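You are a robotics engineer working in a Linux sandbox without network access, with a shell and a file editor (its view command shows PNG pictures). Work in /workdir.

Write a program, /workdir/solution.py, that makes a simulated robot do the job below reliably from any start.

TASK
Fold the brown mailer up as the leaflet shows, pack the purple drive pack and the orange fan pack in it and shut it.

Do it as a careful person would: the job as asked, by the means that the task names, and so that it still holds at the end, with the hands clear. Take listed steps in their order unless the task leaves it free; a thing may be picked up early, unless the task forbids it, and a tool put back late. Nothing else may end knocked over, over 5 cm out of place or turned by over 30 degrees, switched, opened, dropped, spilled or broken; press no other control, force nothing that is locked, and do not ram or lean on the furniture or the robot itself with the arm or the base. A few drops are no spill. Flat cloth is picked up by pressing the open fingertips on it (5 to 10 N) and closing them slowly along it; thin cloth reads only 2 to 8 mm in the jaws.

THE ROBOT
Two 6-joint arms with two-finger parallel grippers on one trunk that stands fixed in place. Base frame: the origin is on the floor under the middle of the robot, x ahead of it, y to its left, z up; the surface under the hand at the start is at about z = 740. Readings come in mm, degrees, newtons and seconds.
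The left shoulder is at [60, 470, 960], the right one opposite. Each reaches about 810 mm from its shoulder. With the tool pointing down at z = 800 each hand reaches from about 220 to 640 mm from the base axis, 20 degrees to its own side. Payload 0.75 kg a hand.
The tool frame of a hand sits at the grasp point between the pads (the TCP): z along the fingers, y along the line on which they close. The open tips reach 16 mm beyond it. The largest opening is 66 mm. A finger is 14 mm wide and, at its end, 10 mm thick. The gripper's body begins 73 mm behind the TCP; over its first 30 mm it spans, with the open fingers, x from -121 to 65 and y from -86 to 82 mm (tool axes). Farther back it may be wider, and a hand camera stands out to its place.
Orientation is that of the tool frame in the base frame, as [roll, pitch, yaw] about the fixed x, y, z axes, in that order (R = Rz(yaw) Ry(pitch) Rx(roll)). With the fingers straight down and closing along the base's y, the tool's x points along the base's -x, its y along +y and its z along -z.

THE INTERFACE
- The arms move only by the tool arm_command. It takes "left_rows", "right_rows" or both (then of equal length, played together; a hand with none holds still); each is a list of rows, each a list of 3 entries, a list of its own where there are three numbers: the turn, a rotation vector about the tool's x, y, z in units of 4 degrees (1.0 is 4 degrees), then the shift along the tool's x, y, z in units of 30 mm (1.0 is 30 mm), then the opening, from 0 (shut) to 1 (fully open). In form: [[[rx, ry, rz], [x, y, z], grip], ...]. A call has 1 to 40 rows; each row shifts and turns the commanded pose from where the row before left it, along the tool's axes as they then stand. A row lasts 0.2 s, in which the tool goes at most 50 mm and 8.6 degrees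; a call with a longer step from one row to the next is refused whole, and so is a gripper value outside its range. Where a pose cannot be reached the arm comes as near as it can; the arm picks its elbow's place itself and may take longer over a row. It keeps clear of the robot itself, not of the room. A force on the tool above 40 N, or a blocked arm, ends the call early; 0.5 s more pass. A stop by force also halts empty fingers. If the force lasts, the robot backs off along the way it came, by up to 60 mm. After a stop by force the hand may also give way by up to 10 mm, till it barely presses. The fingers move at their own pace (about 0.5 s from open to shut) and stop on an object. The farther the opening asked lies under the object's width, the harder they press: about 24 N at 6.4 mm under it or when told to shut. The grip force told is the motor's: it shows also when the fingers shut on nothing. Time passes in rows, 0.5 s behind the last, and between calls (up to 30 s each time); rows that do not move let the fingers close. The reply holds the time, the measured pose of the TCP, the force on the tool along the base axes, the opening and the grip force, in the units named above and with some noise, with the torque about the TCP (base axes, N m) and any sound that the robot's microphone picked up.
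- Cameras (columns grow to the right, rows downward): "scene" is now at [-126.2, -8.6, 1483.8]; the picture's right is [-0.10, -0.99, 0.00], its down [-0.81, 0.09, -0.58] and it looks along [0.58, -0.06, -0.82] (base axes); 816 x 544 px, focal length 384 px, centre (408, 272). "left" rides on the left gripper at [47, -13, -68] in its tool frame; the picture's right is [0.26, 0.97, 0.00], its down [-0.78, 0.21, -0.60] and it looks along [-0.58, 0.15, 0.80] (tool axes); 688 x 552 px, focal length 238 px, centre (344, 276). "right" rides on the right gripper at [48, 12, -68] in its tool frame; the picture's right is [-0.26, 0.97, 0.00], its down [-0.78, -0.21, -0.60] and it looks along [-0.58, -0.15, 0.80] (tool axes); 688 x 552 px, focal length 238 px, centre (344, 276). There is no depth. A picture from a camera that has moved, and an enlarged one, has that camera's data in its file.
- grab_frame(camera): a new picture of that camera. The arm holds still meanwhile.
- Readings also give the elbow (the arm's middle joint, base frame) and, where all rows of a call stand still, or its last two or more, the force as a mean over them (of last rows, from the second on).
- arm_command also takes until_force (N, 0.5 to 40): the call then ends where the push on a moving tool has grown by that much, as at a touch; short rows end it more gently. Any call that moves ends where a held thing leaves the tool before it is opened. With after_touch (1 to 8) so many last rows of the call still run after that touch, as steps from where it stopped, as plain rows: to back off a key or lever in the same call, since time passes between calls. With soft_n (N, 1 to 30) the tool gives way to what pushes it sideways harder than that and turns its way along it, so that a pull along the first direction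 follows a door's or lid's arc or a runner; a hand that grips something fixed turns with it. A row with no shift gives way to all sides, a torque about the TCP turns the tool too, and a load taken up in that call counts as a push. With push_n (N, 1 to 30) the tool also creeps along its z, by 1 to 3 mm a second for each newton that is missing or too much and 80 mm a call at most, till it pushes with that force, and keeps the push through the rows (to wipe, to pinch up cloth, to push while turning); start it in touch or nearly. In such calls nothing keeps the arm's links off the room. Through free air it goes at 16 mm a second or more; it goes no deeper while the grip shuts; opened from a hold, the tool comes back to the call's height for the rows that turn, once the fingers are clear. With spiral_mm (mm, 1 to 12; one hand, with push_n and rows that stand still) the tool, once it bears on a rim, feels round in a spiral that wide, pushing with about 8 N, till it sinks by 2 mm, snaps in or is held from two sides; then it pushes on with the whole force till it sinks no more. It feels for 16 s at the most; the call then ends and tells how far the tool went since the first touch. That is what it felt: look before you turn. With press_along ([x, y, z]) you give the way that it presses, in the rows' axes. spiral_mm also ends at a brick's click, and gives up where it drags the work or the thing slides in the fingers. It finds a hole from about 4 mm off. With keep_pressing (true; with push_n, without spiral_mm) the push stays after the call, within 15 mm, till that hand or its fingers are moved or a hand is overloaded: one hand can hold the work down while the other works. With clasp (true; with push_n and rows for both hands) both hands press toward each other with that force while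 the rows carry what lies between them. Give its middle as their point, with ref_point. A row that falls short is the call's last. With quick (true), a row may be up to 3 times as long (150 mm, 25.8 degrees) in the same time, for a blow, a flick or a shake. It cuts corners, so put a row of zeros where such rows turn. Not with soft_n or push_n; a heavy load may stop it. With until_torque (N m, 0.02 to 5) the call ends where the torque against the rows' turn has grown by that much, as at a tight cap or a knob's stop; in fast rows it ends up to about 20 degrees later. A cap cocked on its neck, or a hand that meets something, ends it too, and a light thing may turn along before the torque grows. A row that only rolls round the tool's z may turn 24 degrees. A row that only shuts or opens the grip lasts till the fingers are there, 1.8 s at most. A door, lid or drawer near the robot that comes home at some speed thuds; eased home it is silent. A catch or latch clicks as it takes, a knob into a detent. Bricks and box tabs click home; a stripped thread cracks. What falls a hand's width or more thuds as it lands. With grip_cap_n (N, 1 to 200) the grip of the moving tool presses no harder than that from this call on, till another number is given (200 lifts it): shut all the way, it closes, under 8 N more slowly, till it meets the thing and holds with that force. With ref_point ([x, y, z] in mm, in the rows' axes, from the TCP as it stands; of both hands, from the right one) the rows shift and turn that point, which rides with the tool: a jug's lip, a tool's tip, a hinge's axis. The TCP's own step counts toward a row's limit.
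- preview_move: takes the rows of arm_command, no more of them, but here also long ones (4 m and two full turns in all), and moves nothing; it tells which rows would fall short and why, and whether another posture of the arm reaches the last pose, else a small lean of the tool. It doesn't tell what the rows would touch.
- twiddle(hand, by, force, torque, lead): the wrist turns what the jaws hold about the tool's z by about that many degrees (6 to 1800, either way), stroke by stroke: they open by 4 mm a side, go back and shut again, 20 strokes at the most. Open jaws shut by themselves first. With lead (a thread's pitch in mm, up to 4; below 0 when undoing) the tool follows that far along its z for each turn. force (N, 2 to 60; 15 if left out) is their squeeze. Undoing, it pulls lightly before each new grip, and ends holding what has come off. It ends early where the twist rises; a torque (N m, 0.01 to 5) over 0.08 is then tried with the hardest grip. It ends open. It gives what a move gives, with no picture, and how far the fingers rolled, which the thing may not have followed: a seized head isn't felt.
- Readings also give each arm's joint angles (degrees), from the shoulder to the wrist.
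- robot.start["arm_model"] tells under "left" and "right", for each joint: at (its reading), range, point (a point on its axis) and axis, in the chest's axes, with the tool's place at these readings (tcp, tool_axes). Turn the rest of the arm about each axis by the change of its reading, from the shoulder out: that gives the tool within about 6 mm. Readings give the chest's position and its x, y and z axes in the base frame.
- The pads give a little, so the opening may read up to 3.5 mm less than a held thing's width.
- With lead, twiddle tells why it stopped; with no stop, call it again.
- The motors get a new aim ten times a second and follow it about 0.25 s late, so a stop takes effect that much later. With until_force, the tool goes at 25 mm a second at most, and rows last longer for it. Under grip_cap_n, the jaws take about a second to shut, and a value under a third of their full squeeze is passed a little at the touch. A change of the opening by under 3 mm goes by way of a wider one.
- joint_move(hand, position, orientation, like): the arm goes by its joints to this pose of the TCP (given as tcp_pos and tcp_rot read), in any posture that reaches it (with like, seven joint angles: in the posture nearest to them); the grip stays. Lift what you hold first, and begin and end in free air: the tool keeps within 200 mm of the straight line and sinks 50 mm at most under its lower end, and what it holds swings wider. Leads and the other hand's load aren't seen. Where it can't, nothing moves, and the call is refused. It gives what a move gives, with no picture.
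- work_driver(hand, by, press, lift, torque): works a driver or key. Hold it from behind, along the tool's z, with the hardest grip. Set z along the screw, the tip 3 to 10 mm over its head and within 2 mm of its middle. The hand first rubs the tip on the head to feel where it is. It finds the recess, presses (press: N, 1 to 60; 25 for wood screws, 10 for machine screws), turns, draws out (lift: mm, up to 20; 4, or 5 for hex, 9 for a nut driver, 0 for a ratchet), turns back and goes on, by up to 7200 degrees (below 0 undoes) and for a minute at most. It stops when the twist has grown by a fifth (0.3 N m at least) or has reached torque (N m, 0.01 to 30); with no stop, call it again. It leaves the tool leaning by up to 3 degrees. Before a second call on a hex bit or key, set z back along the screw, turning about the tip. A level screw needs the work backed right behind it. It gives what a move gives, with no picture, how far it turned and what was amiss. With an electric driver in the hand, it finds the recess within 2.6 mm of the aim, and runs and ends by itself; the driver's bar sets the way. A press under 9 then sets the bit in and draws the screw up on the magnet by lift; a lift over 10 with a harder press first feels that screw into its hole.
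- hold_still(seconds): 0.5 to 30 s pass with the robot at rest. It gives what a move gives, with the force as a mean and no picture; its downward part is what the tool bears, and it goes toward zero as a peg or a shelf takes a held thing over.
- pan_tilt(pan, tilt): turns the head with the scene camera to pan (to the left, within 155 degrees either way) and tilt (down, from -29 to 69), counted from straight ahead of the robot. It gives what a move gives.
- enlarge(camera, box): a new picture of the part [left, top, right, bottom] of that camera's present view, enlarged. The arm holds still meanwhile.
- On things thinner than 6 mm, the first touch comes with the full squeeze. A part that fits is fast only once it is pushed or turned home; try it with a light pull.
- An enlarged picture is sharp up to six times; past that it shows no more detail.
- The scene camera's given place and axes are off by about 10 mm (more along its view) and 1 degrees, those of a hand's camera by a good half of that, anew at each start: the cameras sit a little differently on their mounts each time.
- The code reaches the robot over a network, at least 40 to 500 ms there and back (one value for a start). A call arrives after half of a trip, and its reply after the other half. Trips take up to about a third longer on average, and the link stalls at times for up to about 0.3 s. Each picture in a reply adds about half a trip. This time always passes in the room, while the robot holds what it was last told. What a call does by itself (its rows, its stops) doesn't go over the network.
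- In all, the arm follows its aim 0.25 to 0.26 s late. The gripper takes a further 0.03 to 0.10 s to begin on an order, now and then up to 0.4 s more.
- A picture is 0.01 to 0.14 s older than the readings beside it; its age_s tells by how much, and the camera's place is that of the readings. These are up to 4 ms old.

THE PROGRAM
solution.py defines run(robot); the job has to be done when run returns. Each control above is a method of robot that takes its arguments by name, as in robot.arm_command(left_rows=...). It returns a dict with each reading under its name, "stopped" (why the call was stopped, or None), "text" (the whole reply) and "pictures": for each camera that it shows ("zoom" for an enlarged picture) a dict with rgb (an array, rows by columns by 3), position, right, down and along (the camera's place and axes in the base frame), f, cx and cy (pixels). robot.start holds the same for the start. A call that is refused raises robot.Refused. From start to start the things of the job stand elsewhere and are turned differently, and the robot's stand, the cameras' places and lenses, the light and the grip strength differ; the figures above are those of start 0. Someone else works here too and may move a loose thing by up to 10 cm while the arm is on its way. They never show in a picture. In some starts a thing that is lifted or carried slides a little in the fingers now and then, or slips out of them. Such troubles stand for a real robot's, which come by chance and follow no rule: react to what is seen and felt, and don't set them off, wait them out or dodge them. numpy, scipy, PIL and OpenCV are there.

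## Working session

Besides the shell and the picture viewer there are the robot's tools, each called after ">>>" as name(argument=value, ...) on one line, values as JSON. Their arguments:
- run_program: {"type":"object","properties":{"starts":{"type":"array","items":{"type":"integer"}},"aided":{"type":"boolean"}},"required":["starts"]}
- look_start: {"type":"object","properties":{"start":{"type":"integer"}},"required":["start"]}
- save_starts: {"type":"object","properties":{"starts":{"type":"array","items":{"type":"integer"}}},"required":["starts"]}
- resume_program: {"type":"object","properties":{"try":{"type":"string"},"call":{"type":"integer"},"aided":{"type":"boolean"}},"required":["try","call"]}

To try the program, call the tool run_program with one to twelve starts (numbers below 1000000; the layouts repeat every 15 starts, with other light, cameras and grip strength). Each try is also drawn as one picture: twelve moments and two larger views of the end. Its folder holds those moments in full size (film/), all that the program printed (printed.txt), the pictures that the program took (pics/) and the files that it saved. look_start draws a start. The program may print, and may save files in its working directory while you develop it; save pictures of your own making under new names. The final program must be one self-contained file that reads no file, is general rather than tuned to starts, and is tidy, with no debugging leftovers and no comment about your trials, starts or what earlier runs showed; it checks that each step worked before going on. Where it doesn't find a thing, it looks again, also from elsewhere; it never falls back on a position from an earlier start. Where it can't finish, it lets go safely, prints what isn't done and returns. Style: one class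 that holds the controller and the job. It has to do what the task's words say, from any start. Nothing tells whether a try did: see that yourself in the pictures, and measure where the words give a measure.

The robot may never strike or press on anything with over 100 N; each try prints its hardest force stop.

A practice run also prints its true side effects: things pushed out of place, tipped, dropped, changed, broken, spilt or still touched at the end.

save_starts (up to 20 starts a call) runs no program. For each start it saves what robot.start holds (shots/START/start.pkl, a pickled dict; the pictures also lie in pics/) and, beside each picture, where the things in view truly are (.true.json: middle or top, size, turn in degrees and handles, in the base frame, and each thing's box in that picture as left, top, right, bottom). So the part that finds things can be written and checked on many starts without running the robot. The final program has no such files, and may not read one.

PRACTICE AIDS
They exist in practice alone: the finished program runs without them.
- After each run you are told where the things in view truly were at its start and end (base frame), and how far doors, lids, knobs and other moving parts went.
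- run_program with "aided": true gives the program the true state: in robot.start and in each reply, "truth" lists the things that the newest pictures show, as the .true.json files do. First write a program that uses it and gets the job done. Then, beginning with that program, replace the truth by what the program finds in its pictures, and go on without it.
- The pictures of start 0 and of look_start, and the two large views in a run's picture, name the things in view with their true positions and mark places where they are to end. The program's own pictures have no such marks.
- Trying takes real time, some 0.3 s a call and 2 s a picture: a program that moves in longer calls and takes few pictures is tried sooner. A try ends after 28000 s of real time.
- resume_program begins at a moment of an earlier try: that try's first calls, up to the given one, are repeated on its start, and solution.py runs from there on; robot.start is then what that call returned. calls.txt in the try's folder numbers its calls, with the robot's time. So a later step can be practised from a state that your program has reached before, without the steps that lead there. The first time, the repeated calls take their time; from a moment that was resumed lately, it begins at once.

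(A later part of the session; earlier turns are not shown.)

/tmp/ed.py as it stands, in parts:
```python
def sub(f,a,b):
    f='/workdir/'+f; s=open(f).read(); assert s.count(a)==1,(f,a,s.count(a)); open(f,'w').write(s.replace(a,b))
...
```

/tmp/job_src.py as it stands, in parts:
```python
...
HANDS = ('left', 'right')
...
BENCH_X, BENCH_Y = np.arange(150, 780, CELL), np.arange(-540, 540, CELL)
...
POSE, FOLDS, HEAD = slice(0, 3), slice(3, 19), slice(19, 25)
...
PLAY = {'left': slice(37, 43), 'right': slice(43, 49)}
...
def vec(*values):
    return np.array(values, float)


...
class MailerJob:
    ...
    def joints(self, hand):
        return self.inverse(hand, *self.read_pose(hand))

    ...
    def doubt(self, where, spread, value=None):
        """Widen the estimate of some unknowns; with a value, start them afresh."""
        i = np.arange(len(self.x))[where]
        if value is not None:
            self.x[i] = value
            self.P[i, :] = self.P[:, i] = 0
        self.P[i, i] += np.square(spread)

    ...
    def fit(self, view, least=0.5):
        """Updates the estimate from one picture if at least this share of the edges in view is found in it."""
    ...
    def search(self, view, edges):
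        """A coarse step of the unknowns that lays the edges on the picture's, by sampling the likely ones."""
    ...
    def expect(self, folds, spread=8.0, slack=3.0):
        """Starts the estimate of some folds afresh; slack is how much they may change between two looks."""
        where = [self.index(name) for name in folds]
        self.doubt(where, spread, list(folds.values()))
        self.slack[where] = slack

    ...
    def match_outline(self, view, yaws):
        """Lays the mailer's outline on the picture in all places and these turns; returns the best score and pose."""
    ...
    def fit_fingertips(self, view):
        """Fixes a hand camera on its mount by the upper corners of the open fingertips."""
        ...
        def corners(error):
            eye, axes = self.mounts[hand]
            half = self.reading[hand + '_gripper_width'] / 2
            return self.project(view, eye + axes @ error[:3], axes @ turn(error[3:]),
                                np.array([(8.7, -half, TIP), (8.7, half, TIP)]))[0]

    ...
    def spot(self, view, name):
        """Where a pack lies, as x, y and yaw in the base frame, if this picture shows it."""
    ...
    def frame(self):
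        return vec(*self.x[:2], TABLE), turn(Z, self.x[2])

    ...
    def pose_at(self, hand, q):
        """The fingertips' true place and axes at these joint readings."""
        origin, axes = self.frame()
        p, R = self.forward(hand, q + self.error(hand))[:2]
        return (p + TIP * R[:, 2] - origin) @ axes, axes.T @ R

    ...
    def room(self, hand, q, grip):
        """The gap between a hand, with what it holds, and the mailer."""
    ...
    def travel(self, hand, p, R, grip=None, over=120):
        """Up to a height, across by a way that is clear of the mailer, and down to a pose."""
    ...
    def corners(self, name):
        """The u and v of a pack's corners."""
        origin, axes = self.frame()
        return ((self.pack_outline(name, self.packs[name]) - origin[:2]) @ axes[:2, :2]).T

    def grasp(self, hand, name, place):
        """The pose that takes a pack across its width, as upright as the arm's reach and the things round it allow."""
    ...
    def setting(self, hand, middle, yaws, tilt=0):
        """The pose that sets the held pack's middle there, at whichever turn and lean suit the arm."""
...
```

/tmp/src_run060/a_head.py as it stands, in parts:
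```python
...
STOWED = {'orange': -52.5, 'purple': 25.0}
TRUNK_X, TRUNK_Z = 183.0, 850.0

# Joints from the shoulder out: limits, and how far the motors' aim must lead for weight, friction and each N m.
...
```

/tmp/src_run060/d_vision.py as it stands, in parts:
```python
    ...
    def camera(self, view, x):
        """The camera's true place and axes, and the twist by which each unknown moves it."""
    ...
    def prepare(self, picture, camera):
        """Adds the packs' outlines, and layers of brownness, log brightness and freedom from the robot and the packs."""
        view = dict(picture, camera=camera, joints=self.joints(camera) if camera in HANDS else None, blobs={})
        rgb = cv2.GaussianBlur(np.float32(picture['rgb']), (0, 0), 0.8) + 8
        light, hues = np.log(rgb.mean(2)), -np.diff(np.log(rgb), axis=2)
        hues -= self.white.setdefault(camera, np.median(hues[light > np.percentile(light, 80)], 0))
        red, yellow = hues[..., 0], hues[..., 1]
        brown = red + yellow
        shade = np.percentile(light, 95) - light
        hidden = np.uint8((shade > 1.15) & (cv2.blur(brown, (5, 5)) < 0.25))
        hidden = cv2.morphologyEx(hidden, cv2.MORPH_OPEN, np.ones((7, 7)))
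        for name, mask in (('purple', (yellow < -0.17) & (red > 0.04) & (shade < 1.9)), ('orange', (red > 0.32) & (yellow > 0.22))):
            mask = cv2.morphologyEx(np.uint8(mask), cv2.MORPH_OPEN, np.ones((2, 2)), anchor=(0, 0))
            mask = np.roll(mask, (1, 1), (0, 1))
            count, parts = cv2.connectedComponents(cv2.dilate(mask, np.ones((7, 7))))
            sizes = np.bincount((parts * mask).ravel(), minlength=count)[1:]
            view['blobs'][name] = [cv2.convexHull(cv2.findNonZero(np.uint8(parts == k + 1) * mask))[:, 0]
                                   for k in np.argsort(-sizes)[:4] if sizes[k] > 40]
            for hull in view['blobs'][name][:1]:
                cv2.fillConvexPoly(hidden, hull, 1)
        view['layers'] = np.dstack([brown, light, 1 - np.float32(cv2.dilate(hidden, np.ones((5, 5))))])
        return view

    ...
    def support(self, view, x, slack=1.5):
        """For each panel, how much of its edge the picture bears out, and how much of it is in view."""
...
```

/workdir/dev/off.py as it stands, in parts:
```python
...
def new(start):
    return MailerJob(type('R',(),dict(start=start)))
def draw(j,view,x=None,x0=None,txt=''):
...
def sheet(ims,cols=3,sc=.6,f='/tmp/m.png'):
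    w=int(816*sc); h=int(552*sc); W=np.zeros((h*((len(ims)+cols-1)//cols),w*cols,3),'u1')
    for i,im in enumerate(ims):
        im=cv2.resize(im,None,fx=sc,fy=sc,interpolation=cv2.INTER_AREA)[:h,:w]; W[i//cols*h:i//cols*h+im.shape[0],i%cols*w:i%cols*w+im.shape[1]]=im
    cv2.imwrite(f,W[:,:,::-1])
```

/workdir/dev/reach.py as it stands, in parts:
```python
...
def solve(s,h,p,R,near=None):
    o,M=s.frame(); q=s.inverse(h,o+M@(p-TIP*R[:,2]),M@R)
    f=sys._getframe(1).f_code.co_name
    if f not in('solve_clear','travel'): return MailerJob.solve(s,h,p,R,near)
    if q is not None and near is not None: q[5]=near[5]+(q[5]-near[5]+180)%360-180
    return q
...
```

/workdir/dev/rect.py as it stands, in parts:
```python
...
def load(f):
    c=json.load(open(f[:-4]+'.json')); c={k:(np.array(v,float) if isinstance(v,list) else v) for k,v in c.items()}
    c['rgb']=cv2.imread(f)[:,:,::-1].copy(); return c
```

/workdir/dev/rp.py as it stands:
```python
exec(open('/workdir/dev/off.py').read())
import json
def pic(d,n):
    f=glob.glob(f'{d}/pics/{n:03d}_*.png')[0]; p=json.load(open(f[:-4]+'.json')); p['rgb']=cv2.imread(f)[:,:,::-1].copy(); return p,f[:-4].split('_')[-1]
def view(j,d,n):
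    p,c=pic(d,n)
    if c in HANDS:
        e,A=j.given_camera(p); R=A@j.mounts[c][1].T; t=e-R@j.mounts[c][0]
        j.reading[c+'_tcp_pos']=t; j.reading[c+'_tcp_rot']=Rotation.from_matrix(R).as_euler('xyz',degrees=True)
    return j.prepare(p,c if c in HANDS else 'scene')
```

View /tmp/m.png

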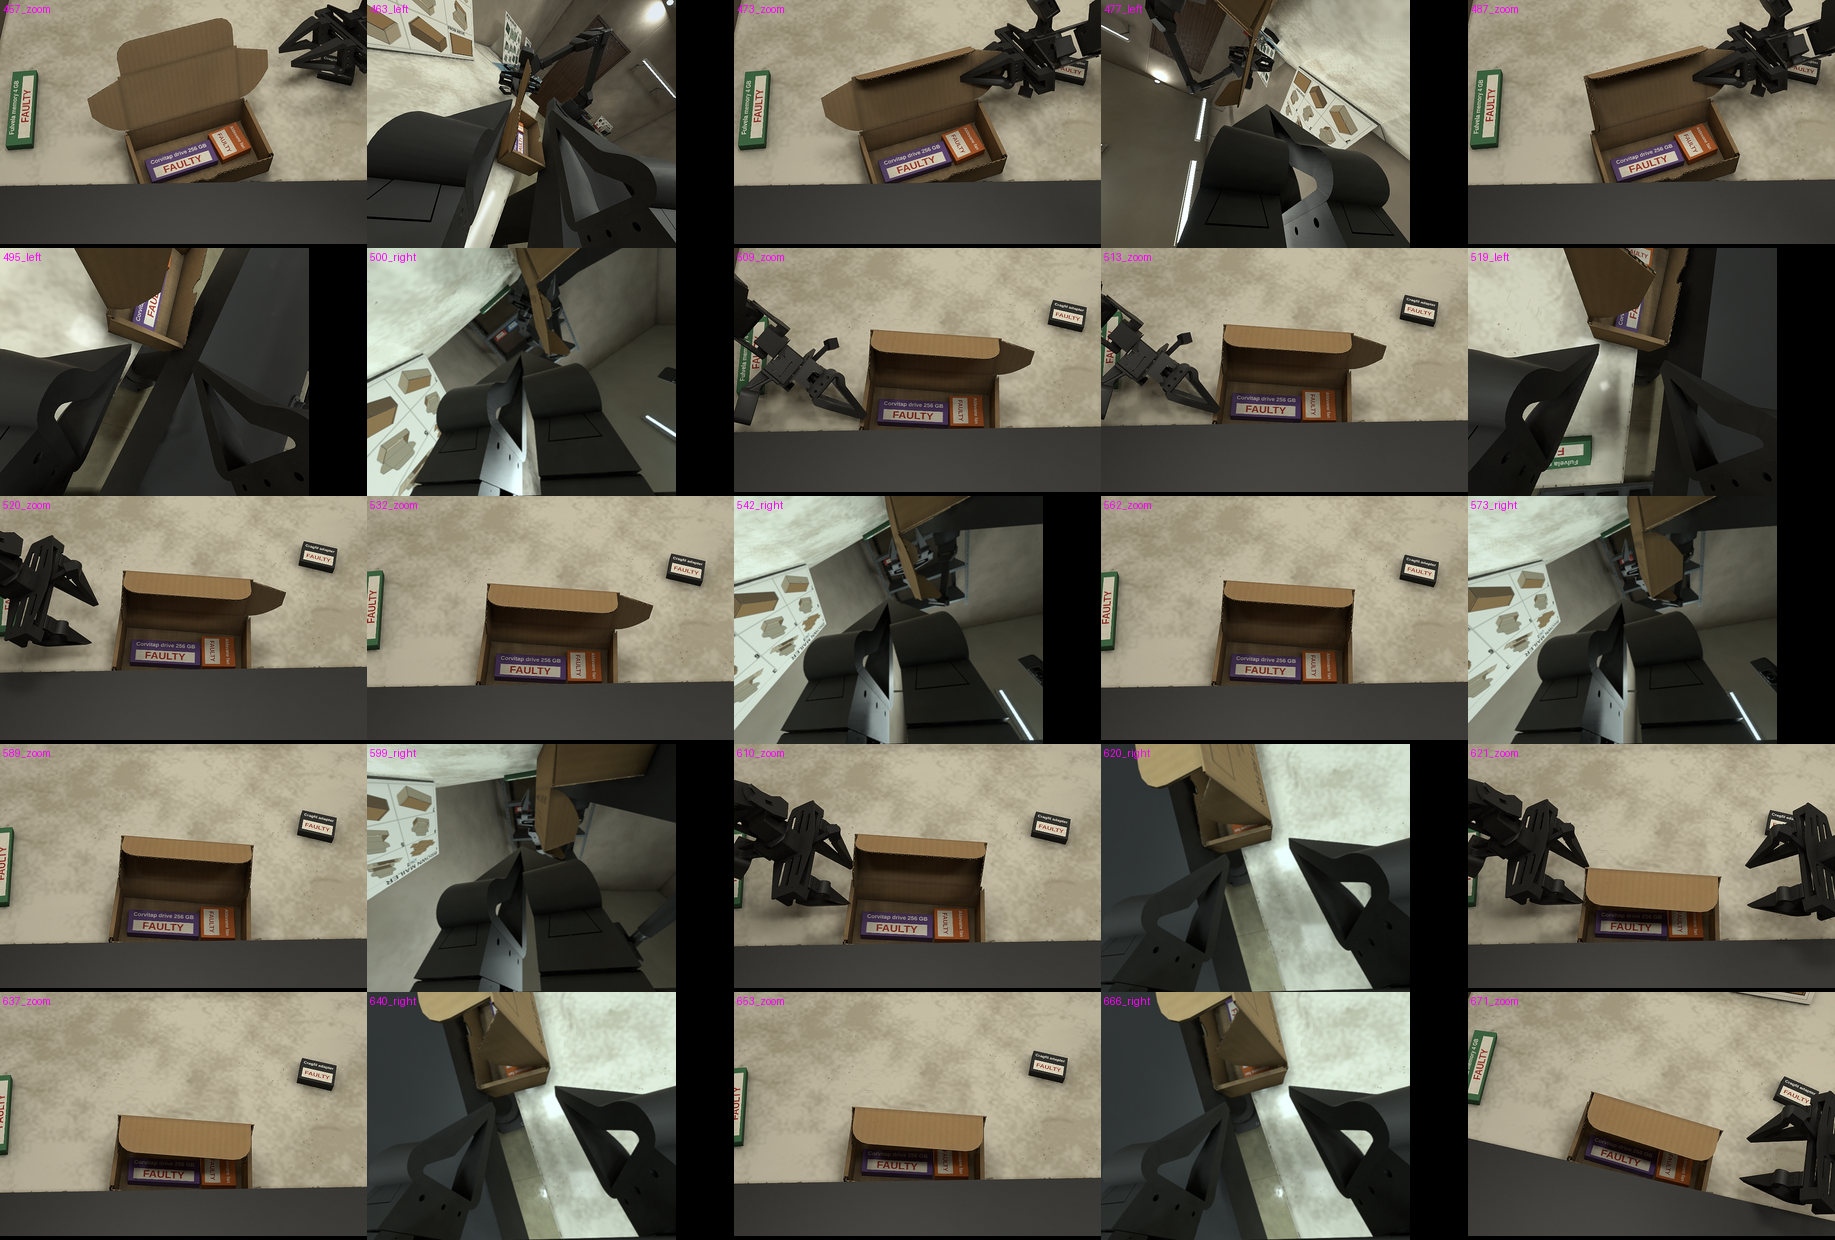

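```bash
cd /workdir; grep -H "moved" runs/05*/log.txt | grep -v "'" | cut -c1-170 | awk '{print}' | head -60; cat dev/layouts.txt | head -20; ls -d runs/05* | wc -l
```

```text
runs/050_start13/log.txt:   !! moved 576 orange fan pack [365.0, -78.0, 750.0] [361.0, -79.0, 750.0]
runs/050_start13/log.txt:   !! moved 649 purple drive pack [359.0, 8.0, 750.0] [358.0, 0.0, 750.0]
runs/050_start6/log.txt:   !! moved 479 purple drive pack [385.0, 59.0, 750.0] [381.0, 60.0, 750.0]
runs/051_start0/log.txt:   !! moved 400 orange fan pack [377.0, 43.0, 750.0] [361.0, 45.0, 845.0]
runs/051_start0/log.txt:   !! moved 401 orange fan pack [361.0, 45.0, 845.0] [363.0, 47.0, 863.0]
runs/051_start0/log.txt:   !! moved 402 orange fan pack [363.0, 47.0, 863.0] [367.0, 2.0, 750.0]
runs/051_start0/log.txt:   !! moved 410 orange fan pack [367.0, 2.0, 750.0] [371.0, 7.0, 750.0]
runs/051_start0/log.txt:   !! moved 411 orange fan pack [371.0, 7.0, 750.0] [389.0, 4.0, 750.0]
runs/051_start0/log.txt:   !! moved 425 orange fan pack [388.0, 1.0, 750.0] [392.0, 7.0, 750.0]
runs/051_start0/log.txt:   !! moved 426 orange fan pack [392.0, 7.0, 750.0] [414.0, 4.0, 750.0]
runs/051_start0/log.txt:   !! moved 428 orange fan pack [414.0, 4.0, 750.0] [410.0, -3.0, 750.0]
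runs/051_start0/log.txt:   !! moved 446 orange fan pack [410.0, -3.0, 750.0] [424.0, 8.0, 750.0]
runs/051_start0/log.txt:   !! moved 447 orange fan pack [424.0, 8.0, 750.0] [444.0, 6.0, 750.0]
runs/051_start0/log.txt:   !! moved 449 orange fan pack [444.0, 6.0, 750.0] [442.0, -4.0, 752.0]
runs/051_start0/log.txt:   !! moved 450 orange fan pack [442.0, -4.0, 752.0] [431.0, -13.0, 811.0]
runs/051_start0/log.txt:   !! moved 453 orange fan pack [431.0, -13.0, 811.0] [432.0, -12.0, 817.0]
runs/051_start0/log.txt:   !! moved 454 orange fan pack [432.0, -12.0, 817.0] [333.0, -420.0, 939.0]
runs/051_start11/log.txt:   !! moved 353 orange fan pack [363.0, -67.0, 751.0] [359.0, -68.0, 750.0]
runs/051_start11/log.txt:   !! moved 406 orange fan pack [355.0, -68.0, 751.0] [349.0, -70.0, 751.0]
runs/051_start11/log.txt:   !! moved 439 purple drive pack [355.0, 14.0, 750.0] [355.0, 6.0, 750.0]
runs/051_start3/log.txt:   !! moved 460 orange fan pack [436.0, -96.0, 752.0] [432.0, -98.0, 750.0]
runs/051_start4/log.txt:   !! moved 384 purple drive pack [467.0, 291.0, 748.0] [478.0, 226.0, 748.0]
runs/051_start4/log.txt:   !! moved 399 orange fan pack [372.0, -16.0, 750.0] [366.0, -27.0, 750.0]
runs/051_start4/log.txt:   !! moved 488 purple drive pack [337.0, 59.0, 750.0] [347.0, 60.0, 752.0]
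runs/051_start4/log.txt:   !! moved 488 orange fan pack [357.0, -25.0, 751.0] [361.0, -25.0, 752.0]
runs/051_start4/log.txt:   !! moved 490 purple drive pack [349.0, 61.0, 752.0] [344.0, 61.0, 753.0]
runs/051_start4/log.txt:   !! moved 499 purple drive pack [346.0, 61.0, 750.0] [354.0, 62.0, 750.0]
runs/051_start4/log.txt:   !! moved 499 orange fan pack [363.0, -24.0, 750.0] [370.0, -24.0, 750.0]
runs/051_start4/log.txt:   !! moved 500 purple drive pack [354.0, 62.0, 750.0] [360.0, 63.0, 750.0]
runs/051_start4/log.txt:   !! moved 500 orange fan pack [370.0, -24.0, 750.0] [376.0, -23.0, 750.0]
runs/051_start9/log.txt:   !! moved 328 orange fan pack [415.0, -18.0, 751.0] [415.0, -16.0, 755.0]
runs/051_start9/log.txt:   !! moved 329 orange fan pack [415.0, -16.0, 755.0] [412.0, -14.0, 773.0]
runs/051_start9/log.txt:   !! moved 332 orange fan pack [412.0, -14.0, 773.0] [412.0, -13.0, 866.0]
runs/051_start9/log.txt:   !! moved 333 orange fan pack [412.0, -13.0, 866.0] [335.0, -387.0, 982.0]
runs/053_start4/log.txt:   !! moved 498 purple drive pack [313.0, 45.0, 759.0] [323.0, 34.0, 759.0]
runs/053_start4/log.txt:   !! moved 498 orange fan pack [313.0, -30.0, 750.0] [319.0, -39.0, 750.0]
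runs/054_start0/log.txt:   !! moved 405 orange fan pack [366.0, 70.0, 750.0] [364.0, 66.0, 750.0]
runs/054_start0/log.txt:   !! moved 415 orange fan pack [364.0, 66.0, 750.0] [365.0, 66.0, 754.0]
runs/054_start0/log.txt:   !! moved 416 orange fan pack [365.0, 66.0, 754.0] [372.0, 41.0, 750.0]
runs/054_start0/log.txt:   !! moved 427 orange fan pack [373.0, 40.0, 753.0] [376.0, 30.0, 752.0]
runs/054_start0/log.txt:   !! moved 490 purple drive pack [380.0, 112.0, 750.0] [384.0, 111.0, 751.0]
runs/054_start0/log.txt:   !! moved 490 orange fan pack [374.0, 32.0, 751.0] [378.0, 31.0, 752.0]
runs/054_start0/log.txt:   !! moved 522 purple drive pack [384.0, 115.0, 750.0] [386.0, 119.0, 750.0]
runs/054_start0/log.txt:   !! moved 522 orange fan pack [378.0, 34.0, 750.0] [379.0, 38.0, 750.0]
runs/054_start0/log.txt:   !! moved 663 purple drive pack [397.0, 138.0, 750.0] [413.0, 134.0, 750.0]
runs/054_start0/log.txt:   !! moved 663 orange fan pack [388.0, 56.0, 750.0] [401.0, 53.0, 750.0]
runs/054_start0/log.txt:   !! moved 668 purple drive pack [414.0, 134.0, 750.0] [414.0, 139.0, 750.0]
runs/054_start0/log.txt:   !! moved 668 orange fan pack [401.0, 53.0, 750.0] [402.0, 57.0, 750.0]
runs/054_start2/log.txt:   !! moved 330 orange fan pack [381.0, 36.0, 753.0] [388.0, 10.0, 750.0]
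runs/054_start2/log.txt:   !! moved 392 purple drive pack [388.0, 92.0, 751.0] [394.0, 89.0, 750.0]
runs/054_start2/log.txt:   !! moved 392 orange fan pack [388.0, 9.0, 752.0] [395.0, 6.0, 751.0]
runs/054_start2/log.txt:   !! moved 431 purple drive pack [393.0, 92.0, 750.0] [408.0, 92.0, 750.0]
runs/054_start2/log.txt:   !! moved 431 orange fan pack [394.0, 9.0, 750.0] [408.0, 9.0, 750.0]
runs/054_start4/log.txt:   !! moved 381 orange fan pack [357.0, 17.0, 750.0] [358.0, 17.0, 754.0]
runs/054_start4/log.txt:   !! moved 382 orange fan pack [358.0, 17.0, 754.0] [363.0, -11.0, 750.0]
runs/054_start4/log.txt:   !! moved 445 purple drive pack [370.0, 72.0, 750.0] [375.0, 71.0, 750.0]
runs/054_start4/log.txt:   !! moved 445 orange fan pack [365.0, -11.0, 751.0] [372.0, -12.0, 751.0]
runs/054_start5/log.txt:   !! moved 410 orange fan pack [378.0, 50.0, 750.0] [379.0, 49.0, 754.0]
runs/054_start5/log.txt:   !! moved 411 orange fan pack [379.0, 49.0, 754.0] [385.0, 25.0, 750.0]
runs/054_start5/log.txt:   !! moved 421 orange fan pack [385.0, 25.0, 750.0] [387.0, 24.0, 755.0]
398.0,115.0,30.0
330.0,-18.0,14.0
334.0,105.0,-10.0
366.0,-50.0,-3.0
321.0,50.0,31.0
344.0,103.0,-23.0
340.0,0.0,-16.0
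402.0,-7.0,-34.0
330.0,-57.0,-2.0
379.0,54.0,-22.0
392.0,6.0,-6.0
353.0,-73.0,28.0
324.0,5.0,10.0
289.0,-82.0,-14.0
291.0,47.0,-36.0
67
```

```bash
cd /workdir; python3 - <<'E'
import glob,re,numpy as np
for f in sorted(glob.glob('runs/05*/log.txt')):
    L=open(f).read().split('\n')
    for i,l in enumerate(L):
        m=re.search(r'moved (\d+) (\w+).*\[(.*)\] \[(.*)\]',l)
        if m:
            a,b=[np.array(eval(k)) for k in m.group(3,4)]
            if a[2]<749 and b[2]<749 and np.linalg.norm(a-b)>20: print(f,l); print('\n'.join('        '+k[:150] for k in L[max(0,i-2):i+2]))
E
for d in runs/060_start* runs/061_start*; do echo -n "$(basename $d):$(wc -l < $d/calls.txt) "; done
```

```text
runs/051_start4/log.txt    !! moved 384 purple drive pack [467.0, 291.0, 748.0] [478.0, 226.0, 748.0]
        #381 v74 spot scene purple [473.  285.8 174.5] err [ 6.  -5.2] 1.5 box[128.1 245. ] z8.0 tilt0
        #382 v75 spot scene purple [470.6 285.2 173.5] err [ 3.6 -5.8] 0.5 box[128.1 245. ] z8.0 tilt0
           !! moved 384 purple drive pack [467.0, 291.0, 748.0] [478.0, 226.0, 748.0]
        #385 v76 spot left purple None 
runs/055_start1/log.txt    !! moved 190 purple drive pack [476.0, 219.0, 748.0] [508.0, 153.0, 748.0]
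        #188 v45 scene 0.85/419 pose[362.3 -27.7  -2.2] d[ 0.2 -0.1 -0.3] | base[1 2 1] 0 B=84 
        == fold_side_left call 188 t=605
           !! moved 190 purple drive pack [476.0, 219.0, 748.0] [508.0, 153.0, 748.0]
        #191 v46 left 0.90/69 pose[362.1 -27.3  -2. ] d[-0.2  0.3  0.2] | base[1 1 1] -0 lid=-17 
runs/057_start41/log.txt    !! moved 350 orange fan pack [295.0, -309.0, 748.0] [311.0, -388.0, 748.0]
        == pack_orange call 346 t=1006
        #348 v78 spot scene orange [ 288.7 -306.9   47.4] err [-6.3  2.1] -0.6 box[ -66.7 -298.8] z8.0 tilt0
           !! moved 350 orange fan pack [295.0, -309.0, 748.0] [311.0, -388.0, 748.0]
        #351 v79 spot right orange [ 303.6 -387.5   40.5] err [-7.4  0.5] -0.5 box[ -52.3 -378.1] z8.0 tilt0
runs/057_start53/log.txt    !! moved 180 purple drive pack [498.0, 160.0, 748.0] [553.0, 134.0, 748.0]
        #177 r[ 79 -68 105] e[ 1.6  0.4 -1. ] F[2 0 4] w1.3 | base[-3  0  1] -1
        #178 r[ 69 -68 107] e[-2.3  0.2 -1.3] F[-1  2 11] w1.3 | base[-3  0  1] -1 B=92 lid=-26
           !! moved 180 purple drive pack [498.0, 160.0, 748.0] [553.0, 134.0, 748.0]
        #181 v54 left 0.85/97 pose[381.4 -34.3  -3.4] d[ 0.4  1.  -0. ] | base[-4 -1  1] -1 | EST Rw=-5
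runs/058_start31/log.txt    !! moved 328 orange fan pack [299.0, -320.0, 748.0] [329.0, -237.0, 748.0]
        #324 v76 spot scene orange [ 296.9 -318.   145.9] err [-2.1  2. ] -0.1 box[ -57.6 -303.4] z8.0 tilt0
        #327 v77 spot right orange [ 298.6 -322.1  145.5] err [-0.4 -2.1] -0.5 box[ -57.6 -303.4] z8.0 tilt0
           !! moved 328 orange fan pack [299.0, -320.0, 748.0] [329.0, -237.0, 748.0]
        #328 r[ -58 -306    3] e[-1.3 -1.1 -1. ] F[ 0 -1 -1] w66.1 | 
runs/058_start41/log.txt    !! moved 288 orange fan pack [295.0, -309.0, 748.0] [264.0, -229.0, 748.0]
        #285 l[ 66  68 107] e[-0.3  0.2 -2.2] F[-1  0  2] w1.4 | base[4 2 1] 1
        #286 l[ 69  68 107] e[ 3.   0.7 -2.9] F[ 3 -1 10] w1.4 | base[6 3 3] 1 tilt2 Lw=1
           !! moved 288 orange fan pack [295.0, -309.0, 748.0] [264.0, -229.0, 748.0]
        #289 v77 right 0.86/43 pose[358.2  -7.9   0.8] d[ 2.3  0.6 -0.2] | base[4 3 2] 1 tilt1 lid=-25 | EST lid=-20
runs/058_start44/log.txt    !! moved 144 green memory pack [266.0, 266.0, 748.0] [226.0, 296.0, 748.0]
        #139 l[ 49 110 111] e[9.7 1.  9. ] F[ 5 -1  8] w1.3 | base[-1 -1  1] 3
        #140 l[ 49 110 111] e[9.4 1.  7.8] F[ 5 -2 14] w1.3 | base[-1 -1  1] 3 B=69 lid=26
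           !! moved 144 green memory pack [266.0, 266.0, 748.0] [226.0, 296.0, 748.0]
        #144 l[ -3 108  83] e[ 2.3  1.  -1.3] F[-1  0  3] w0.8 | base[-108   12   10] -6 tilt11 B=28 lid=84 Lw=-16
runs/058_start53/log.txt    !! moved 166 purple drive pack [473.0, 169.0, 748.0] [493.0, 174.0, 748.0]
        #164 r[ 89 -68 100] e[ 0.4 -0.8 -0.7] F[ 3 -1  3] w1.8 | base[-1  2  2] -1 tilt1
        #165 r[ 69 -68 107] e[-2.5 -0.2 -0.6] F[-1 -2 10] w1.8 | base[-1  1  1] -1 B=92 lid=-26
           !! moved 166 purple drive pack [473.0, 169.0, 748.0] [493.0, 174.0, 748.0]
        #166 r[ 55 -59 107] e[-0.9  1.5  0. ] F[2 2 1] w1.8 | base[-14  11   2] 1
060_start60:537 060_start61:476 060_start62:476 060_start63:493 060_start64:511 060_start65:480 060_start66:495 060_start67:481 060_start68:535 060_start69:477 060_start70:451 060_start71:499 061_start104:475 061_start119:494 061_start431907:474 061_start5003:621 061_start70211:472 061_start72:474 061_start73:70 061_start74:529 061_start87:475 061_start88:490 061_start89:504 061_start918244:530 
```

```bash
cd /workdir; cat > /tmp/a.py <<'E'
exec(open('/workdir/dev/rp.py').read())
d='/workdir/runs/061_start5003'; j=new(pickle.load(open('/workdir/shots/5003/start.pkl','rb')))
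w=view(j,d,7); s,pose=j.match_outline(w,np.arange(-180,180,3)); j.doubt(POSE,(20,20,4),pose); j.fit(w,.4); z=view(j,d,8); print(j.fit(z,.5),j.x[:3])
for h,ns in (('left',sorted(glob.glob(d+'/pics/0[0-2]*_left.png'))[1:6]),):
  fixed=False
  for f in ns:
    n=int(f.split('/')[-1][:3]); j.doubt(PLAY[h],(0.15, 0.2, 0.2, 0.3, 0.3, 0.4), 0); v=view(j,d,n); fixed=fixed or j.fit_fingertips(v); print(n,j.fit(v,.55),j.x[:3])
for h in HANDS: j.expect({f'{h} {k}':90 for k in('outer','top','inner','front ear','back ear')},.5,0)
j.expect({'front':87,'back':89,'lid':-20},3); j.doubt(POSE,(25,25,4),(380,-20,0)); z=view(j,d,399); print(j.fit(z,.5),j.fit(z,.5),j.x[:19])
pl=j.spot(view(j,d,406),'purple'); print(pl); j.packs['purple']=pl; print(j.corners('purple'))
j.things=np.zeros((len(BENCH_Y),len(BENCH_X)),bool); q0=j.joints('left'); print('room at look',j.room('left',q0,58),j.pose_at('left',q0))
j.aim['left']=q0
p,R,b=j.grasp('left','purple',pl); print(p,R)
for k in (0,30,55,90): print(k,j.room('left',j.solve('left',p-k*R[:,2],R),58))
j.held['left']='purple'
for k in (0,30,55,90): print(k,j.room('left',j.solve('left',p-k*R[:,2],R),38))
sheet([draw(j,z),draw(j,view(j,d,406))],2,1)
E
python3 /tmp/a.py; cat dev/reach.py | head -30; python3 -c "
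import json;t=json.load(open('/workdir/shots/74/pics/000_scene.true.json'));print(type(t),str(t)[:900])"; ls shots
```

```text
"""reach.py x,y,yaw ...: joint / platform / hand margins of solution.py's job per step (fast, never fails on limits)"""
src=open('/workdir/dev/dry.py').read(); exec(src[:src.index('for P in')])
import multiprocessing as mp
def solve(s,h,p,R,near=None):
    o,M=s.frame(); q=s.inverse(h,o+M@(p-TIP*R[:,2]),M@R)
    f=sys._getframe(1).f_code.co_name
    if f not in('solve_clear','travel'): return MailerJob.solve(s,h,p,R,near)
    if q is not None and near is not None: q[5]=near[5]+(q[5]-near[5]+180)%360-180
    return q
def where():
    f=sys._getframe(); L=[]
    while f:
        if f.f_code.co_filename=='solution.py' and f.f_code.co_name not in('play','move','go','travel','steps','set_down','pry','squeeze'): L.append(f'{f.f_code.co_name}:{f.f_lineno}')
        f=f.f_back
    return L[0]
def play(s,tracks):
    w=where(); s.stage=w.split(':')[0]; w=w.split(':')[1]
    for h,t in tracks.items():
        for q,g,F in t[::-2]:
            p,R=s.forward(h,q)[:2]; X=s.body_points(h,g)[:6*63]@R.T+p
            s.note(h[0]+' plat',np.maximum(X[:,0]-180,X[:,2]-845).min(),w); s.note(h[0]+' q4',q[4]-6,w)
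            m=np.minimum(q-LOW,HIGH-q); s.note(h[0]+f' q{m.argmin()}',m.min()-3,w); s.note(h[0]+' q2',q[2]-15,w)
            s.note('hands',MailerJob.clearance(s,{**s.aim,h:q},{**s.grip,h:g})-8,w)
        s.aim[h],s.grip[h],s.load[h]=t[-1]
Mock.solve=solve; Mock.play=play; Mock.room=lambda s,*a:99
def one(P):
    j=Mock(type("R",(),dict(start=S))); j.worst={}; j.stage=''; j.rows=0; j.x[:3]=P; j.A={}
    for h in HANDS: j.aim[h]=j.inverse(h,vec(330,390*SIDE[h],996),down(0,0))
    try: job(j); e=''
    except RuntimeError as x: e=f'FAILED {x}'
<class 'dict'> {'time_s': 0.0, 'things': [{'name': 'brown mailer', 'centre': [291.0, 47.0, 741.0], 'size': [191.0, 97.0, 2.0], 'yaw': -126.0, 'tilt': 0, 'foot_top_z': [740.0, 742.0], 'box': [381, 306, 464, 370]}, {'name': 'purple drive pack', 'centre': [486.0, 275.0, 748.0], 'size': [105.0, 38.0, 16.0], 'yaw': -27.0, 'tilt': 0, 'foot_top_z': [740.0, 756.0], 'box': [334, 254, 368, 285]}, {'name': 'brown mailer inside', 'top': [294.0, 45.0, 742.0], 'size': [152.0, 71.0], 'yaw': -126.0}, {'name': 'orange fan pack', 'centre': [272.0, -300.0, 748.0], 'size': [50.0, 50.0, 17.0], 'yaw': -11.0, 'tilt': 0, 'foot_top_z': [740.0, 757.0], 'box': [557, 349, 583, 377]}, {'name': 'brown mailer left wall top', 'centre': [382.0, 172.0, 741.0], 'moves': 'turns', 'axis': [0.81, -0.59, 0.0], 'pivot': [381.0, 170.0, 741.0], 'now': -0.0, 'shut_open': [90.0, 0.0], 'box': [366, 293, 392, 315]}, {'name': 'brown mailer left inn
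0
1
10
11
12
13
14
2
3
4
5
5003
6
7
73
74
8
9Traceback (most recent call last):
  File "/tmp/a.py", line 3, in <module>
    w=view(j,d,7); s,pose=j.match_outline(w,np.arange(-180,180,3)); j.doubt(POSE,(20,20,4),pose); j.fit(w,.4); z=view(j,d,8); print(j.fit(z,.5),j.x[:3])
                                                                                                                 ~~~~^^^^^^^
  File "<string>", line 6, in view
  File "<string>", line 4, in pic
IndexError: list index out of range
```

```bash
cd /workdir; ls runs/061_start5003/pics/0[0-3]*.png | xargs -n1 basename | tr '\n' ' '; sed -i "s/w=view(j,d,7)/n0=int(sorted(glob.glob(d+'\/pics\/0*_scene.png'))[1].split('\/')[-1][:3]); w=view(j,d,n0)/; s/z=view(j,d,8)/z=view(j,d,n0+1)/" /tmp/a.py; python3 /tmp/a.py
```

```text
000_left.png 000_right.png 000_scene.png 006_scene.png 007_zoom.png 010_left.png 013_left.png 015_left.png 018_left.png 021_left.png 025_zoom.png 027_right.png 030_right.png 032_right.png 035_right.png 038_right.png True [330.8 -55.1  -1.1]
10 True [333.5 -57.6  -1.4]
13 True [334.5 -57.6  -1.6]
15 True [332.9 -57.2  -1.5]
18 True [333.  -57.1  -1.4]
21 True [333.3 -56.7  -1.5]
True True [384.  -28.6  -4.8  85.1  90.3 -20.1   0.   90.   90.   89.3  89.8  89.7   0.   90.   90.   89.5  89.7  89.7   0. ]
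[522.4 115.6  40.8]
[[149.  176.2 102.8  75.6]
 [206.  179.4 104.4 130.9]]
room at look 9.491244588441708 (array([122.3, 161. ,  57.3]), array([[-0.8, -0.6, -0. ],
       [-0.6,  0.8, -0. ],
       [ 0. ,  0. , -1. ]]))
[125.9 155.2   3. ] [[-0.7 -0.7  0. ]
 [-0.7  0.7  0. ]
 [-0.   0.  -1. ]]
0 13.37844878226943
30 5.022026061111806
55 9.402642095371176
90 12.105067590926861
0 13.37844878226943
30 5.022026061111806
55 9.402642095371176
90 8.779293305857607
```

```bash
cd /workdir; ls runs/055_start0 runs/057_start44 | grep -v jpg; grep -h "plan" runs/055_start*/log.txt runs/057_start*/log.txt | cut -c1-120 | head -40; python3 - <<'E'
import json,glob
for s in range(15):
    T={}
    for f in glob.glob(f'shots/{s}/pics/*.true.json'):
        for t in json.load(open(f))['things']:
            if 'pack' in t['name'] and 'centre' in t: T[t['name'].split()[0]]=(t['centre'][:2],t['yaw'])
    print(s,T)
E
```

```text
runs/055_start0:
calls.txt
film
film.png
log.txt
pics
printed.txt
q.pkl
solution.py
views.pkl

runs/057_start44:
calls.txt
film
film.png
log.txt
pics
printed.txt
q.pkl
solution.py
views.pkl
   plan [398.6 110.9  29.4] [375.3 100.5  29.4] [352.  90.  -4.] edge 225.0
   plan [361.9  88.6   0.4] [356.9  89.3  -1.8] [352.  90.  -4.] edge 225.0
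   plan [356.   91.   -3.2] [354.   90.5  -3.6] [352.  90.  -4.] edge 225.0
   plan [352.1  90.8  -3.8] [352.1  90.8  -3.8] [352.1  90.8  -3.8] edge 225.0
   plan [329.9 -21.   13.4] [346.  -28.    6.7] [362. -35.   0.] edge 225.0
   plan [361.5 -36.    0.6] [361.5 -36.    0.6] [361.5 -36.    0.6] edge 225.0
   plan [392.3  11.1  -6. ] [392.1  10.6  -3. ] [392.  10.   0.] edge 270.0
   plan [393.   10.   -1.1] [393.   10.   -1.1] [393.   10.   -1.1] edge 270.0
   plan [324.9   4.   10.1] [351.   7.   5.] [377.  10.   0.] edge 225.0
   plan [376.4  12.6   1. ] [376.4  12.6   1. ] [376.4  12.6   1. ] edge 225.0
   plan [335.  104.3  -9.9] [351.   79.6  -5. ] [367.  55.   0.] edge 228.0
   plan [367.3  58.8  -1. ] [367.3  58.8  -1. ] [367.3  58.8  -1. ] edge 228.0
   plan [364.6 -51.2  -4. ] [380.8 -43.1  -4. ] [397. -35.  -4.] edge 273.0
   plan [396.6 -36.5  -3.7] [396.6 -36.5  -3.7] [396.6 -36.5  -3.7] edge 273.0
   plan [347.9 -75.8  27. ] [349.9 -42.9  13.5] [352. -10.   0.] edge 219.0
   plan [350.4 -14.1   2.7] [350.4 -14.1   2.7] [350.4 -14.1   2.7] edge 219.0
   plan [292.6  45.8 -36.5] [287.3   2.9 -18.3] [342. -40.   0.] edge 231.0
   plan [339.  -27.9  -4.2] [310.5 -33.9  -2.1] [342. -40.   0.] edge 231.0
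   plan [343.1 -39.1  -0.1] [343.1 -39.1  -0.1] [343.1 -39.1  -0.1] edge 231.0
   plan [341.5 101.6 -22.3] [349.3  90.8 -13.1] [357.  80.  -4.] edge 222.0
   plan [356.5  82.8  -6.2] [356.5  82.8  -6.2] [356.5  82.8  -6.2] edge 222.0
   plan [398.3  -8.2 -34.1] [395.2 -14.1 -17. ] [392. -20.   0.] edge 267.0
   plan [394.9 -17.9  -1.5] [394.9 -17.9  -1.5] [394.9 -17.9  -1.5] edge 267.0
   plan [331.8 -56.6  -1.6] [346.9 -43.3  -2.8] [362. -30.  -4.] edge 225.0
   plan [361.3 -33.   -3.2] [361.3 -33.   -3.2] [361.3 -33.   -3.2] edge 225.0
   plan [374.5  51.8 -22.8] [380.8  40.9 -11.4] [387.  30.   0.] edge 264.0
   plan [388.9  30.8  -2.8] [388.9  30.8  -2.8] [388.9  30.8  -2.8] edge 264.0
   plan [399.   -8.4 -34.2] [395.  -14.2 -17.1] [391. -20.   0.] edge 267.0
   plan [395.  -18.4  -2.4] [395.  -18.4  -2.4] [395.  -18.4  -2.4] edge 267.0
   plan [347.6 -74.2  27. ] [349.3 -42.1  13.5] [351. -10.   0.] edge 216.0
   plan [350.7 -16.3   2.4] [350.7 -16.3   2.4] [350.7 -16.3   2.4] edge 216.0
   plan [291.   45.8 -36.6] [288.5  42.9 -20.3] [346.  40.  -4.] edge 222.0
   plan [342.6  43.9  -8.9] [314.3   2.   -6.5] [346.  40.  -4.] edge 222.0
   plan [346.8  40.   -4. ] [346.8  40.   -4. ] [346.8  40.   -4. ] edge 222.0
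   plan [347.7  35.8 -14.2] [361.8  22.9  -7.1] [376.  10.   0.] edge 222.0
   plan [368.1  10.5   0.2] [368.1  10.5   0.2] [368.1  10.5   0.2] edge 222.0
   plan [398.7 111.5  29.4] [374.9  95.7  29.4] [351.  80.  -4.] edge 225.0
   plan [362.3  79.5   0.3] [356.6  79.7  -1.9] [351.  80.  -4.] edge 225.0
   plan [354.9  81.   -3.3] [352.9  80.5  -3.6] [351.  80.  -4.] edge 225.0
   plan [352.6  81.1  -4.3] [352.6  81.1  -4.3] [352.6  81.1  -4.3] edge 225.0
0 {'purple': ([505.0, 321.0], -168.0), 'orange': ([310.0, -160.0], 126.0), 'blue': ([395.0, -180.0], -94.0), 'black': ([473.0, -166.0], -85.0)}
1 {'purple': ([476.0, 219.0], -8.0), 'orange': ([300.0, -320.0], -124.0), 'green': ([317.0, 235.0], 24.0), 'blue': ([387.0, -343.0], -88.0)}
2 {'purple': ([562.0, 411.0], -141.0), 'orange': ([324.0, -240.0], 175.0), 'green': ([363.0, 379.0], 15.0)}
3 {'purple': ([660.0, 277.0], 158.0), 'orange': ([354.0, -324.0], 33.0), 'black': ([475.0, -244.0], -115.0), 'blue': ([479.0, -361.0], -91.0)}
4 {'purple': ([455.0, 234.0], -167.0), 'orange': ([280.0, -191.0], 160.0)}
5 {'purple': ([586.0, 373.0], -157.0), 'orange': ([306.0, -236.0], -116.0), 'green': ([338.0, 344.0], 12.0)}
6 {'purple': ([576.0, 233.0], -84.0), 'orange': ([273.0, -220.0], 67.0), 'black': ([411.0, -231.0], -73.0), 'blue': ([346.0, -318.0], -65.0)}
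7 {'purple': ([572.0, 236.0], 92.0), 'orange': ([345.0, -281.0], 27.0), 'green': ([406.0, 272.0], 20.0)}
8 {'purple': ([498.0, 160.0], 42.0), 'orange': ([293.0, -331.0], 34.0), 'black': ([422.0, -272.0], -108.0), 'blue': ([379.0, -420.0], -99.0)}
9 {'purple': ([608.0, 269.0], 136.0), 'orange': ([352.0, -252.0], -55.0), 'blue': ([477.0, -211.0], -106.0)}
10 {'purple': ([620.0, 278.0], 66.0), 'orange': ([399.0, -386.0], 79.0), 'black': ([603.0, -237.0], -55.0)}
11 {'purple': ([462.0, 273.0], 13.0), 'orange': ([295.0, -309.0], 138.0), 'blue': ([419.0, -332.0], -97.0)}
12 {'purple': ([597.0, 283.0], 131.0), 'orange': ([387.0, -316.0], 93.0), 'blue': ([310.0, -278.0], -95.0)}
13 {'purple': ([450.0, 155.0], -42.0), 'orange': ([286.0, -350.0], 83.0), 'blue': ([369.0, -345.0], -98.0), 'black': ([538.0, -321.0], -91.0)}
14 {'purple': ([486.0, 275.0], -27.0), 'orange': ([272.0, -300.0], -11.0)}
```

```bash
cd /workdir; cat >> /tmp/a.py <<'E'
j.aim['left']=j.solve('left',p-90*R[:,2],R); j.grip['left']=0; j.seat=vec(0,10,0); j.packs['orange']=vec(*(j.frame()[0]+j.frame()[1]@vec(5,-52,0))[:2],0)
middle=vec(5,30,12); p2,R2=j.setting('left',middle,(90,-90),8); print('target',p2-105*R2[:,2],R2)
def play(tr):
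    for q,g,F in tr['left']: print(j.pose_at('left',q)[0],q,round(j.room('left',q,g),1),round(j.room('left',q,38),1))
    j.aim['left']=q
j.play=play; j.lag=lambda h:np.zeros(3); j.learn_trim=lambda h:0
j.travel('left',p2-105*R2[:,2],R2,over=115)
E
python3 /tmp/a.py | tail -45
```

```text
True [330.8 -55.1  -1.1]
10 True [333.5 -57.6  -1.4]
13 True [334.5 -57.6  -1.6]
15 True [332.9 -57.2  -1.5]
18 True [333.  -57.1  -1.4]
21 True [333.3 -56.7  -1.5]
True True [384.  -28.6  -4.8  85.1  90.3 -20.1   0.   90.   90.   89.3  89.8  89.7   0.   90.   90.   89.5  89.7  89.7   0. ]
[522.4 115.6  40.8]
[[149.  176.2 102.8  75.6]
 [206.  179.4 104.4 130.9]]
room at look 9.491244588441708 (array([122.3, 161. ,  57.3]), array([[-0.8, -0.6, -0. ],
       [-0.6,  0.8, -0. ],
       [ 0. ,  0. , -1. ]]))
[125.9 155.2   3. ] [[-0.7 -0.7  0. ]
 [-0.7  0.7  0. ]
 [-0.   0.  -1. ]]
0 13.37844878226943
30 5.022026061111806
55 9.402642095371176
90 12.105067590926861
0 13.37844878226943
30 5.022026061111806
55 9.402642095371176
90 8.779293305857607
target [ -8.8  30.  112.6] [[-0.   1.   0.1]
 [ 1.   0.  -0. ]
 [-0.   0.1 -1. ]]Traceback (most recent call last):
  File "/tmp/a.py", line 24, in <module>
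    j.travel('left',p2-105*R2[:,2],R2,over=115)
    ~~~~~~~~^^^^^^^^^^^^^^^^^^^^^^^^^^^^^^^^^^^
  File "/tmp/job_src.py", line 890, in travel
    raise Failed(f'the {hand} hand has no clear way to {np.round(p)}')
Failed: the left hand has no clear way to [ -9.  30. 113.]
```

```bash
cd /workdir; cp -r src /tmp/src_run061
grep -n "def " src/*.py | grep -E "prepare|travel|grasp|def pick|clear_way|lay_out|hindered|def drag|def pack|def shut|def fold\(|put_packs|def room|solve_clear|put_back|def survey|plan_drag|def stow\(" 
python3 - <<'E'
import sys; sys.path.insert(0,'dev')
from ed import *
sub('src/a_head.py',"TRUNK_X, TRUNK_Z = 183.0, 850.0\n","TRUNK_X, TRUNK_Z, TRUNK_TOP = 183.0, 850.0, 835.0\n")
sub('src/d_vision.py',"""        hidden = cv2.morphologyEx(hidden, cv2.MORPH_OPEN, np.ones((7, 7)))
""","""        hidden = cv2.morphologyEx(hidden, cv2.MORPH_OPEN, np.ones((7, 7)))
        if camera not in HANDS:
            eye, axes = self.camera(view, self.x)[:2]
            behind_trunk = np.cross(V, vec(TRUNK_X, 0, TRUNK_TOP) - eye) @ axes
            rows, columns = np.indices(light.shape)
            hidden[np.dstack([columns - view['cx'], rows - view['cy'], np.full(light.shape, view['f'])]) @ behind_trunk > 0] = 1
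""")
E
cat > /tmp/b.py <<'E'
exec(open('/workdir/dev/rp.py').read())
ims=[]
for s in (60,63,65,66,68,70,71):
  d=f'/workdir/runs/060_start{s}'; j=new(pickle.load(open('/workdir/shots/73/start.pkl','rb')))
  n0=int(sorted(glob.glob(d+'/pics/0*_scene.png'))[1].split('/')[-1][:3]); w=view(j,d,n0)
  im=w['rgb'].copy(); m=w['layers'][...,2]<.5; im[m,2]=160; ims.append(im)
d='/workdir/runs/061_start73'; j=new(pickle.load(open('/workdir/shots/73/start.pkl','rb')))
w=view(j,d,7); s,pose=j.match_outline(w,np.arange(-180,180,3)); print(s,pose); j.doubt(POSE,(20,20,4),pose); print(j.fit(w,.4),j.x[:3]); z=view(j,d,8); print(j.fit(z,.5),j.x[:3],j.support(z,j.x).sum(1)); ims.append(draw(j,z))
sheet(ims,4,.55)
E
python3 /tmp/b.py
```

```text
src/d_vision.py:57:    def prepare(self, picture, camera):
src/f_move.py:104:    def solve_clear(self, hand, p, R, near, push):
src/f_move.py:199:    def room(self, hand, q, grip):
src/f_move.py:224:    def travel(self, hand, p, R, grip=None, over=120):
src/g_job.py:18:    def survey(self):
src/g_plan.py:28:    def pack_outline(name, place):
src/g_plan.py:69:    def plan_drag(self):
src/g_plan.py:102:    def drag(self, path):
src/g_plan.py:136:    def hindered(self):
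src/g_plan.py:143:    def clear_way(self, name, path):
src/g_plan.py:159:    def lay_out(self):
src/h_pack.py:9:    def grasp(self, hand, name, place):
src/h_pack.py:30:    def pick(self, name):
src/h_pack.py:101:    def put_back(self):
src/h_pack.py:108:    def stow(self, hand):
src/h_pack.py:143:    def pack(self, name):
src/j_work.py:4:    def fold(self, goals, step, hand, *arguments):
src/j_work.py:46:    def put_packs_in(self):
src/j_work.py:57:    def shut(self):
0.7817366123199463 (np.float64(302.0), np.float64(-75.0), np.float64(-12.0))
True [290.6 -74.5 -13.2]
True [289.3 -74.9 -13.2] [223.3 240.4]
```

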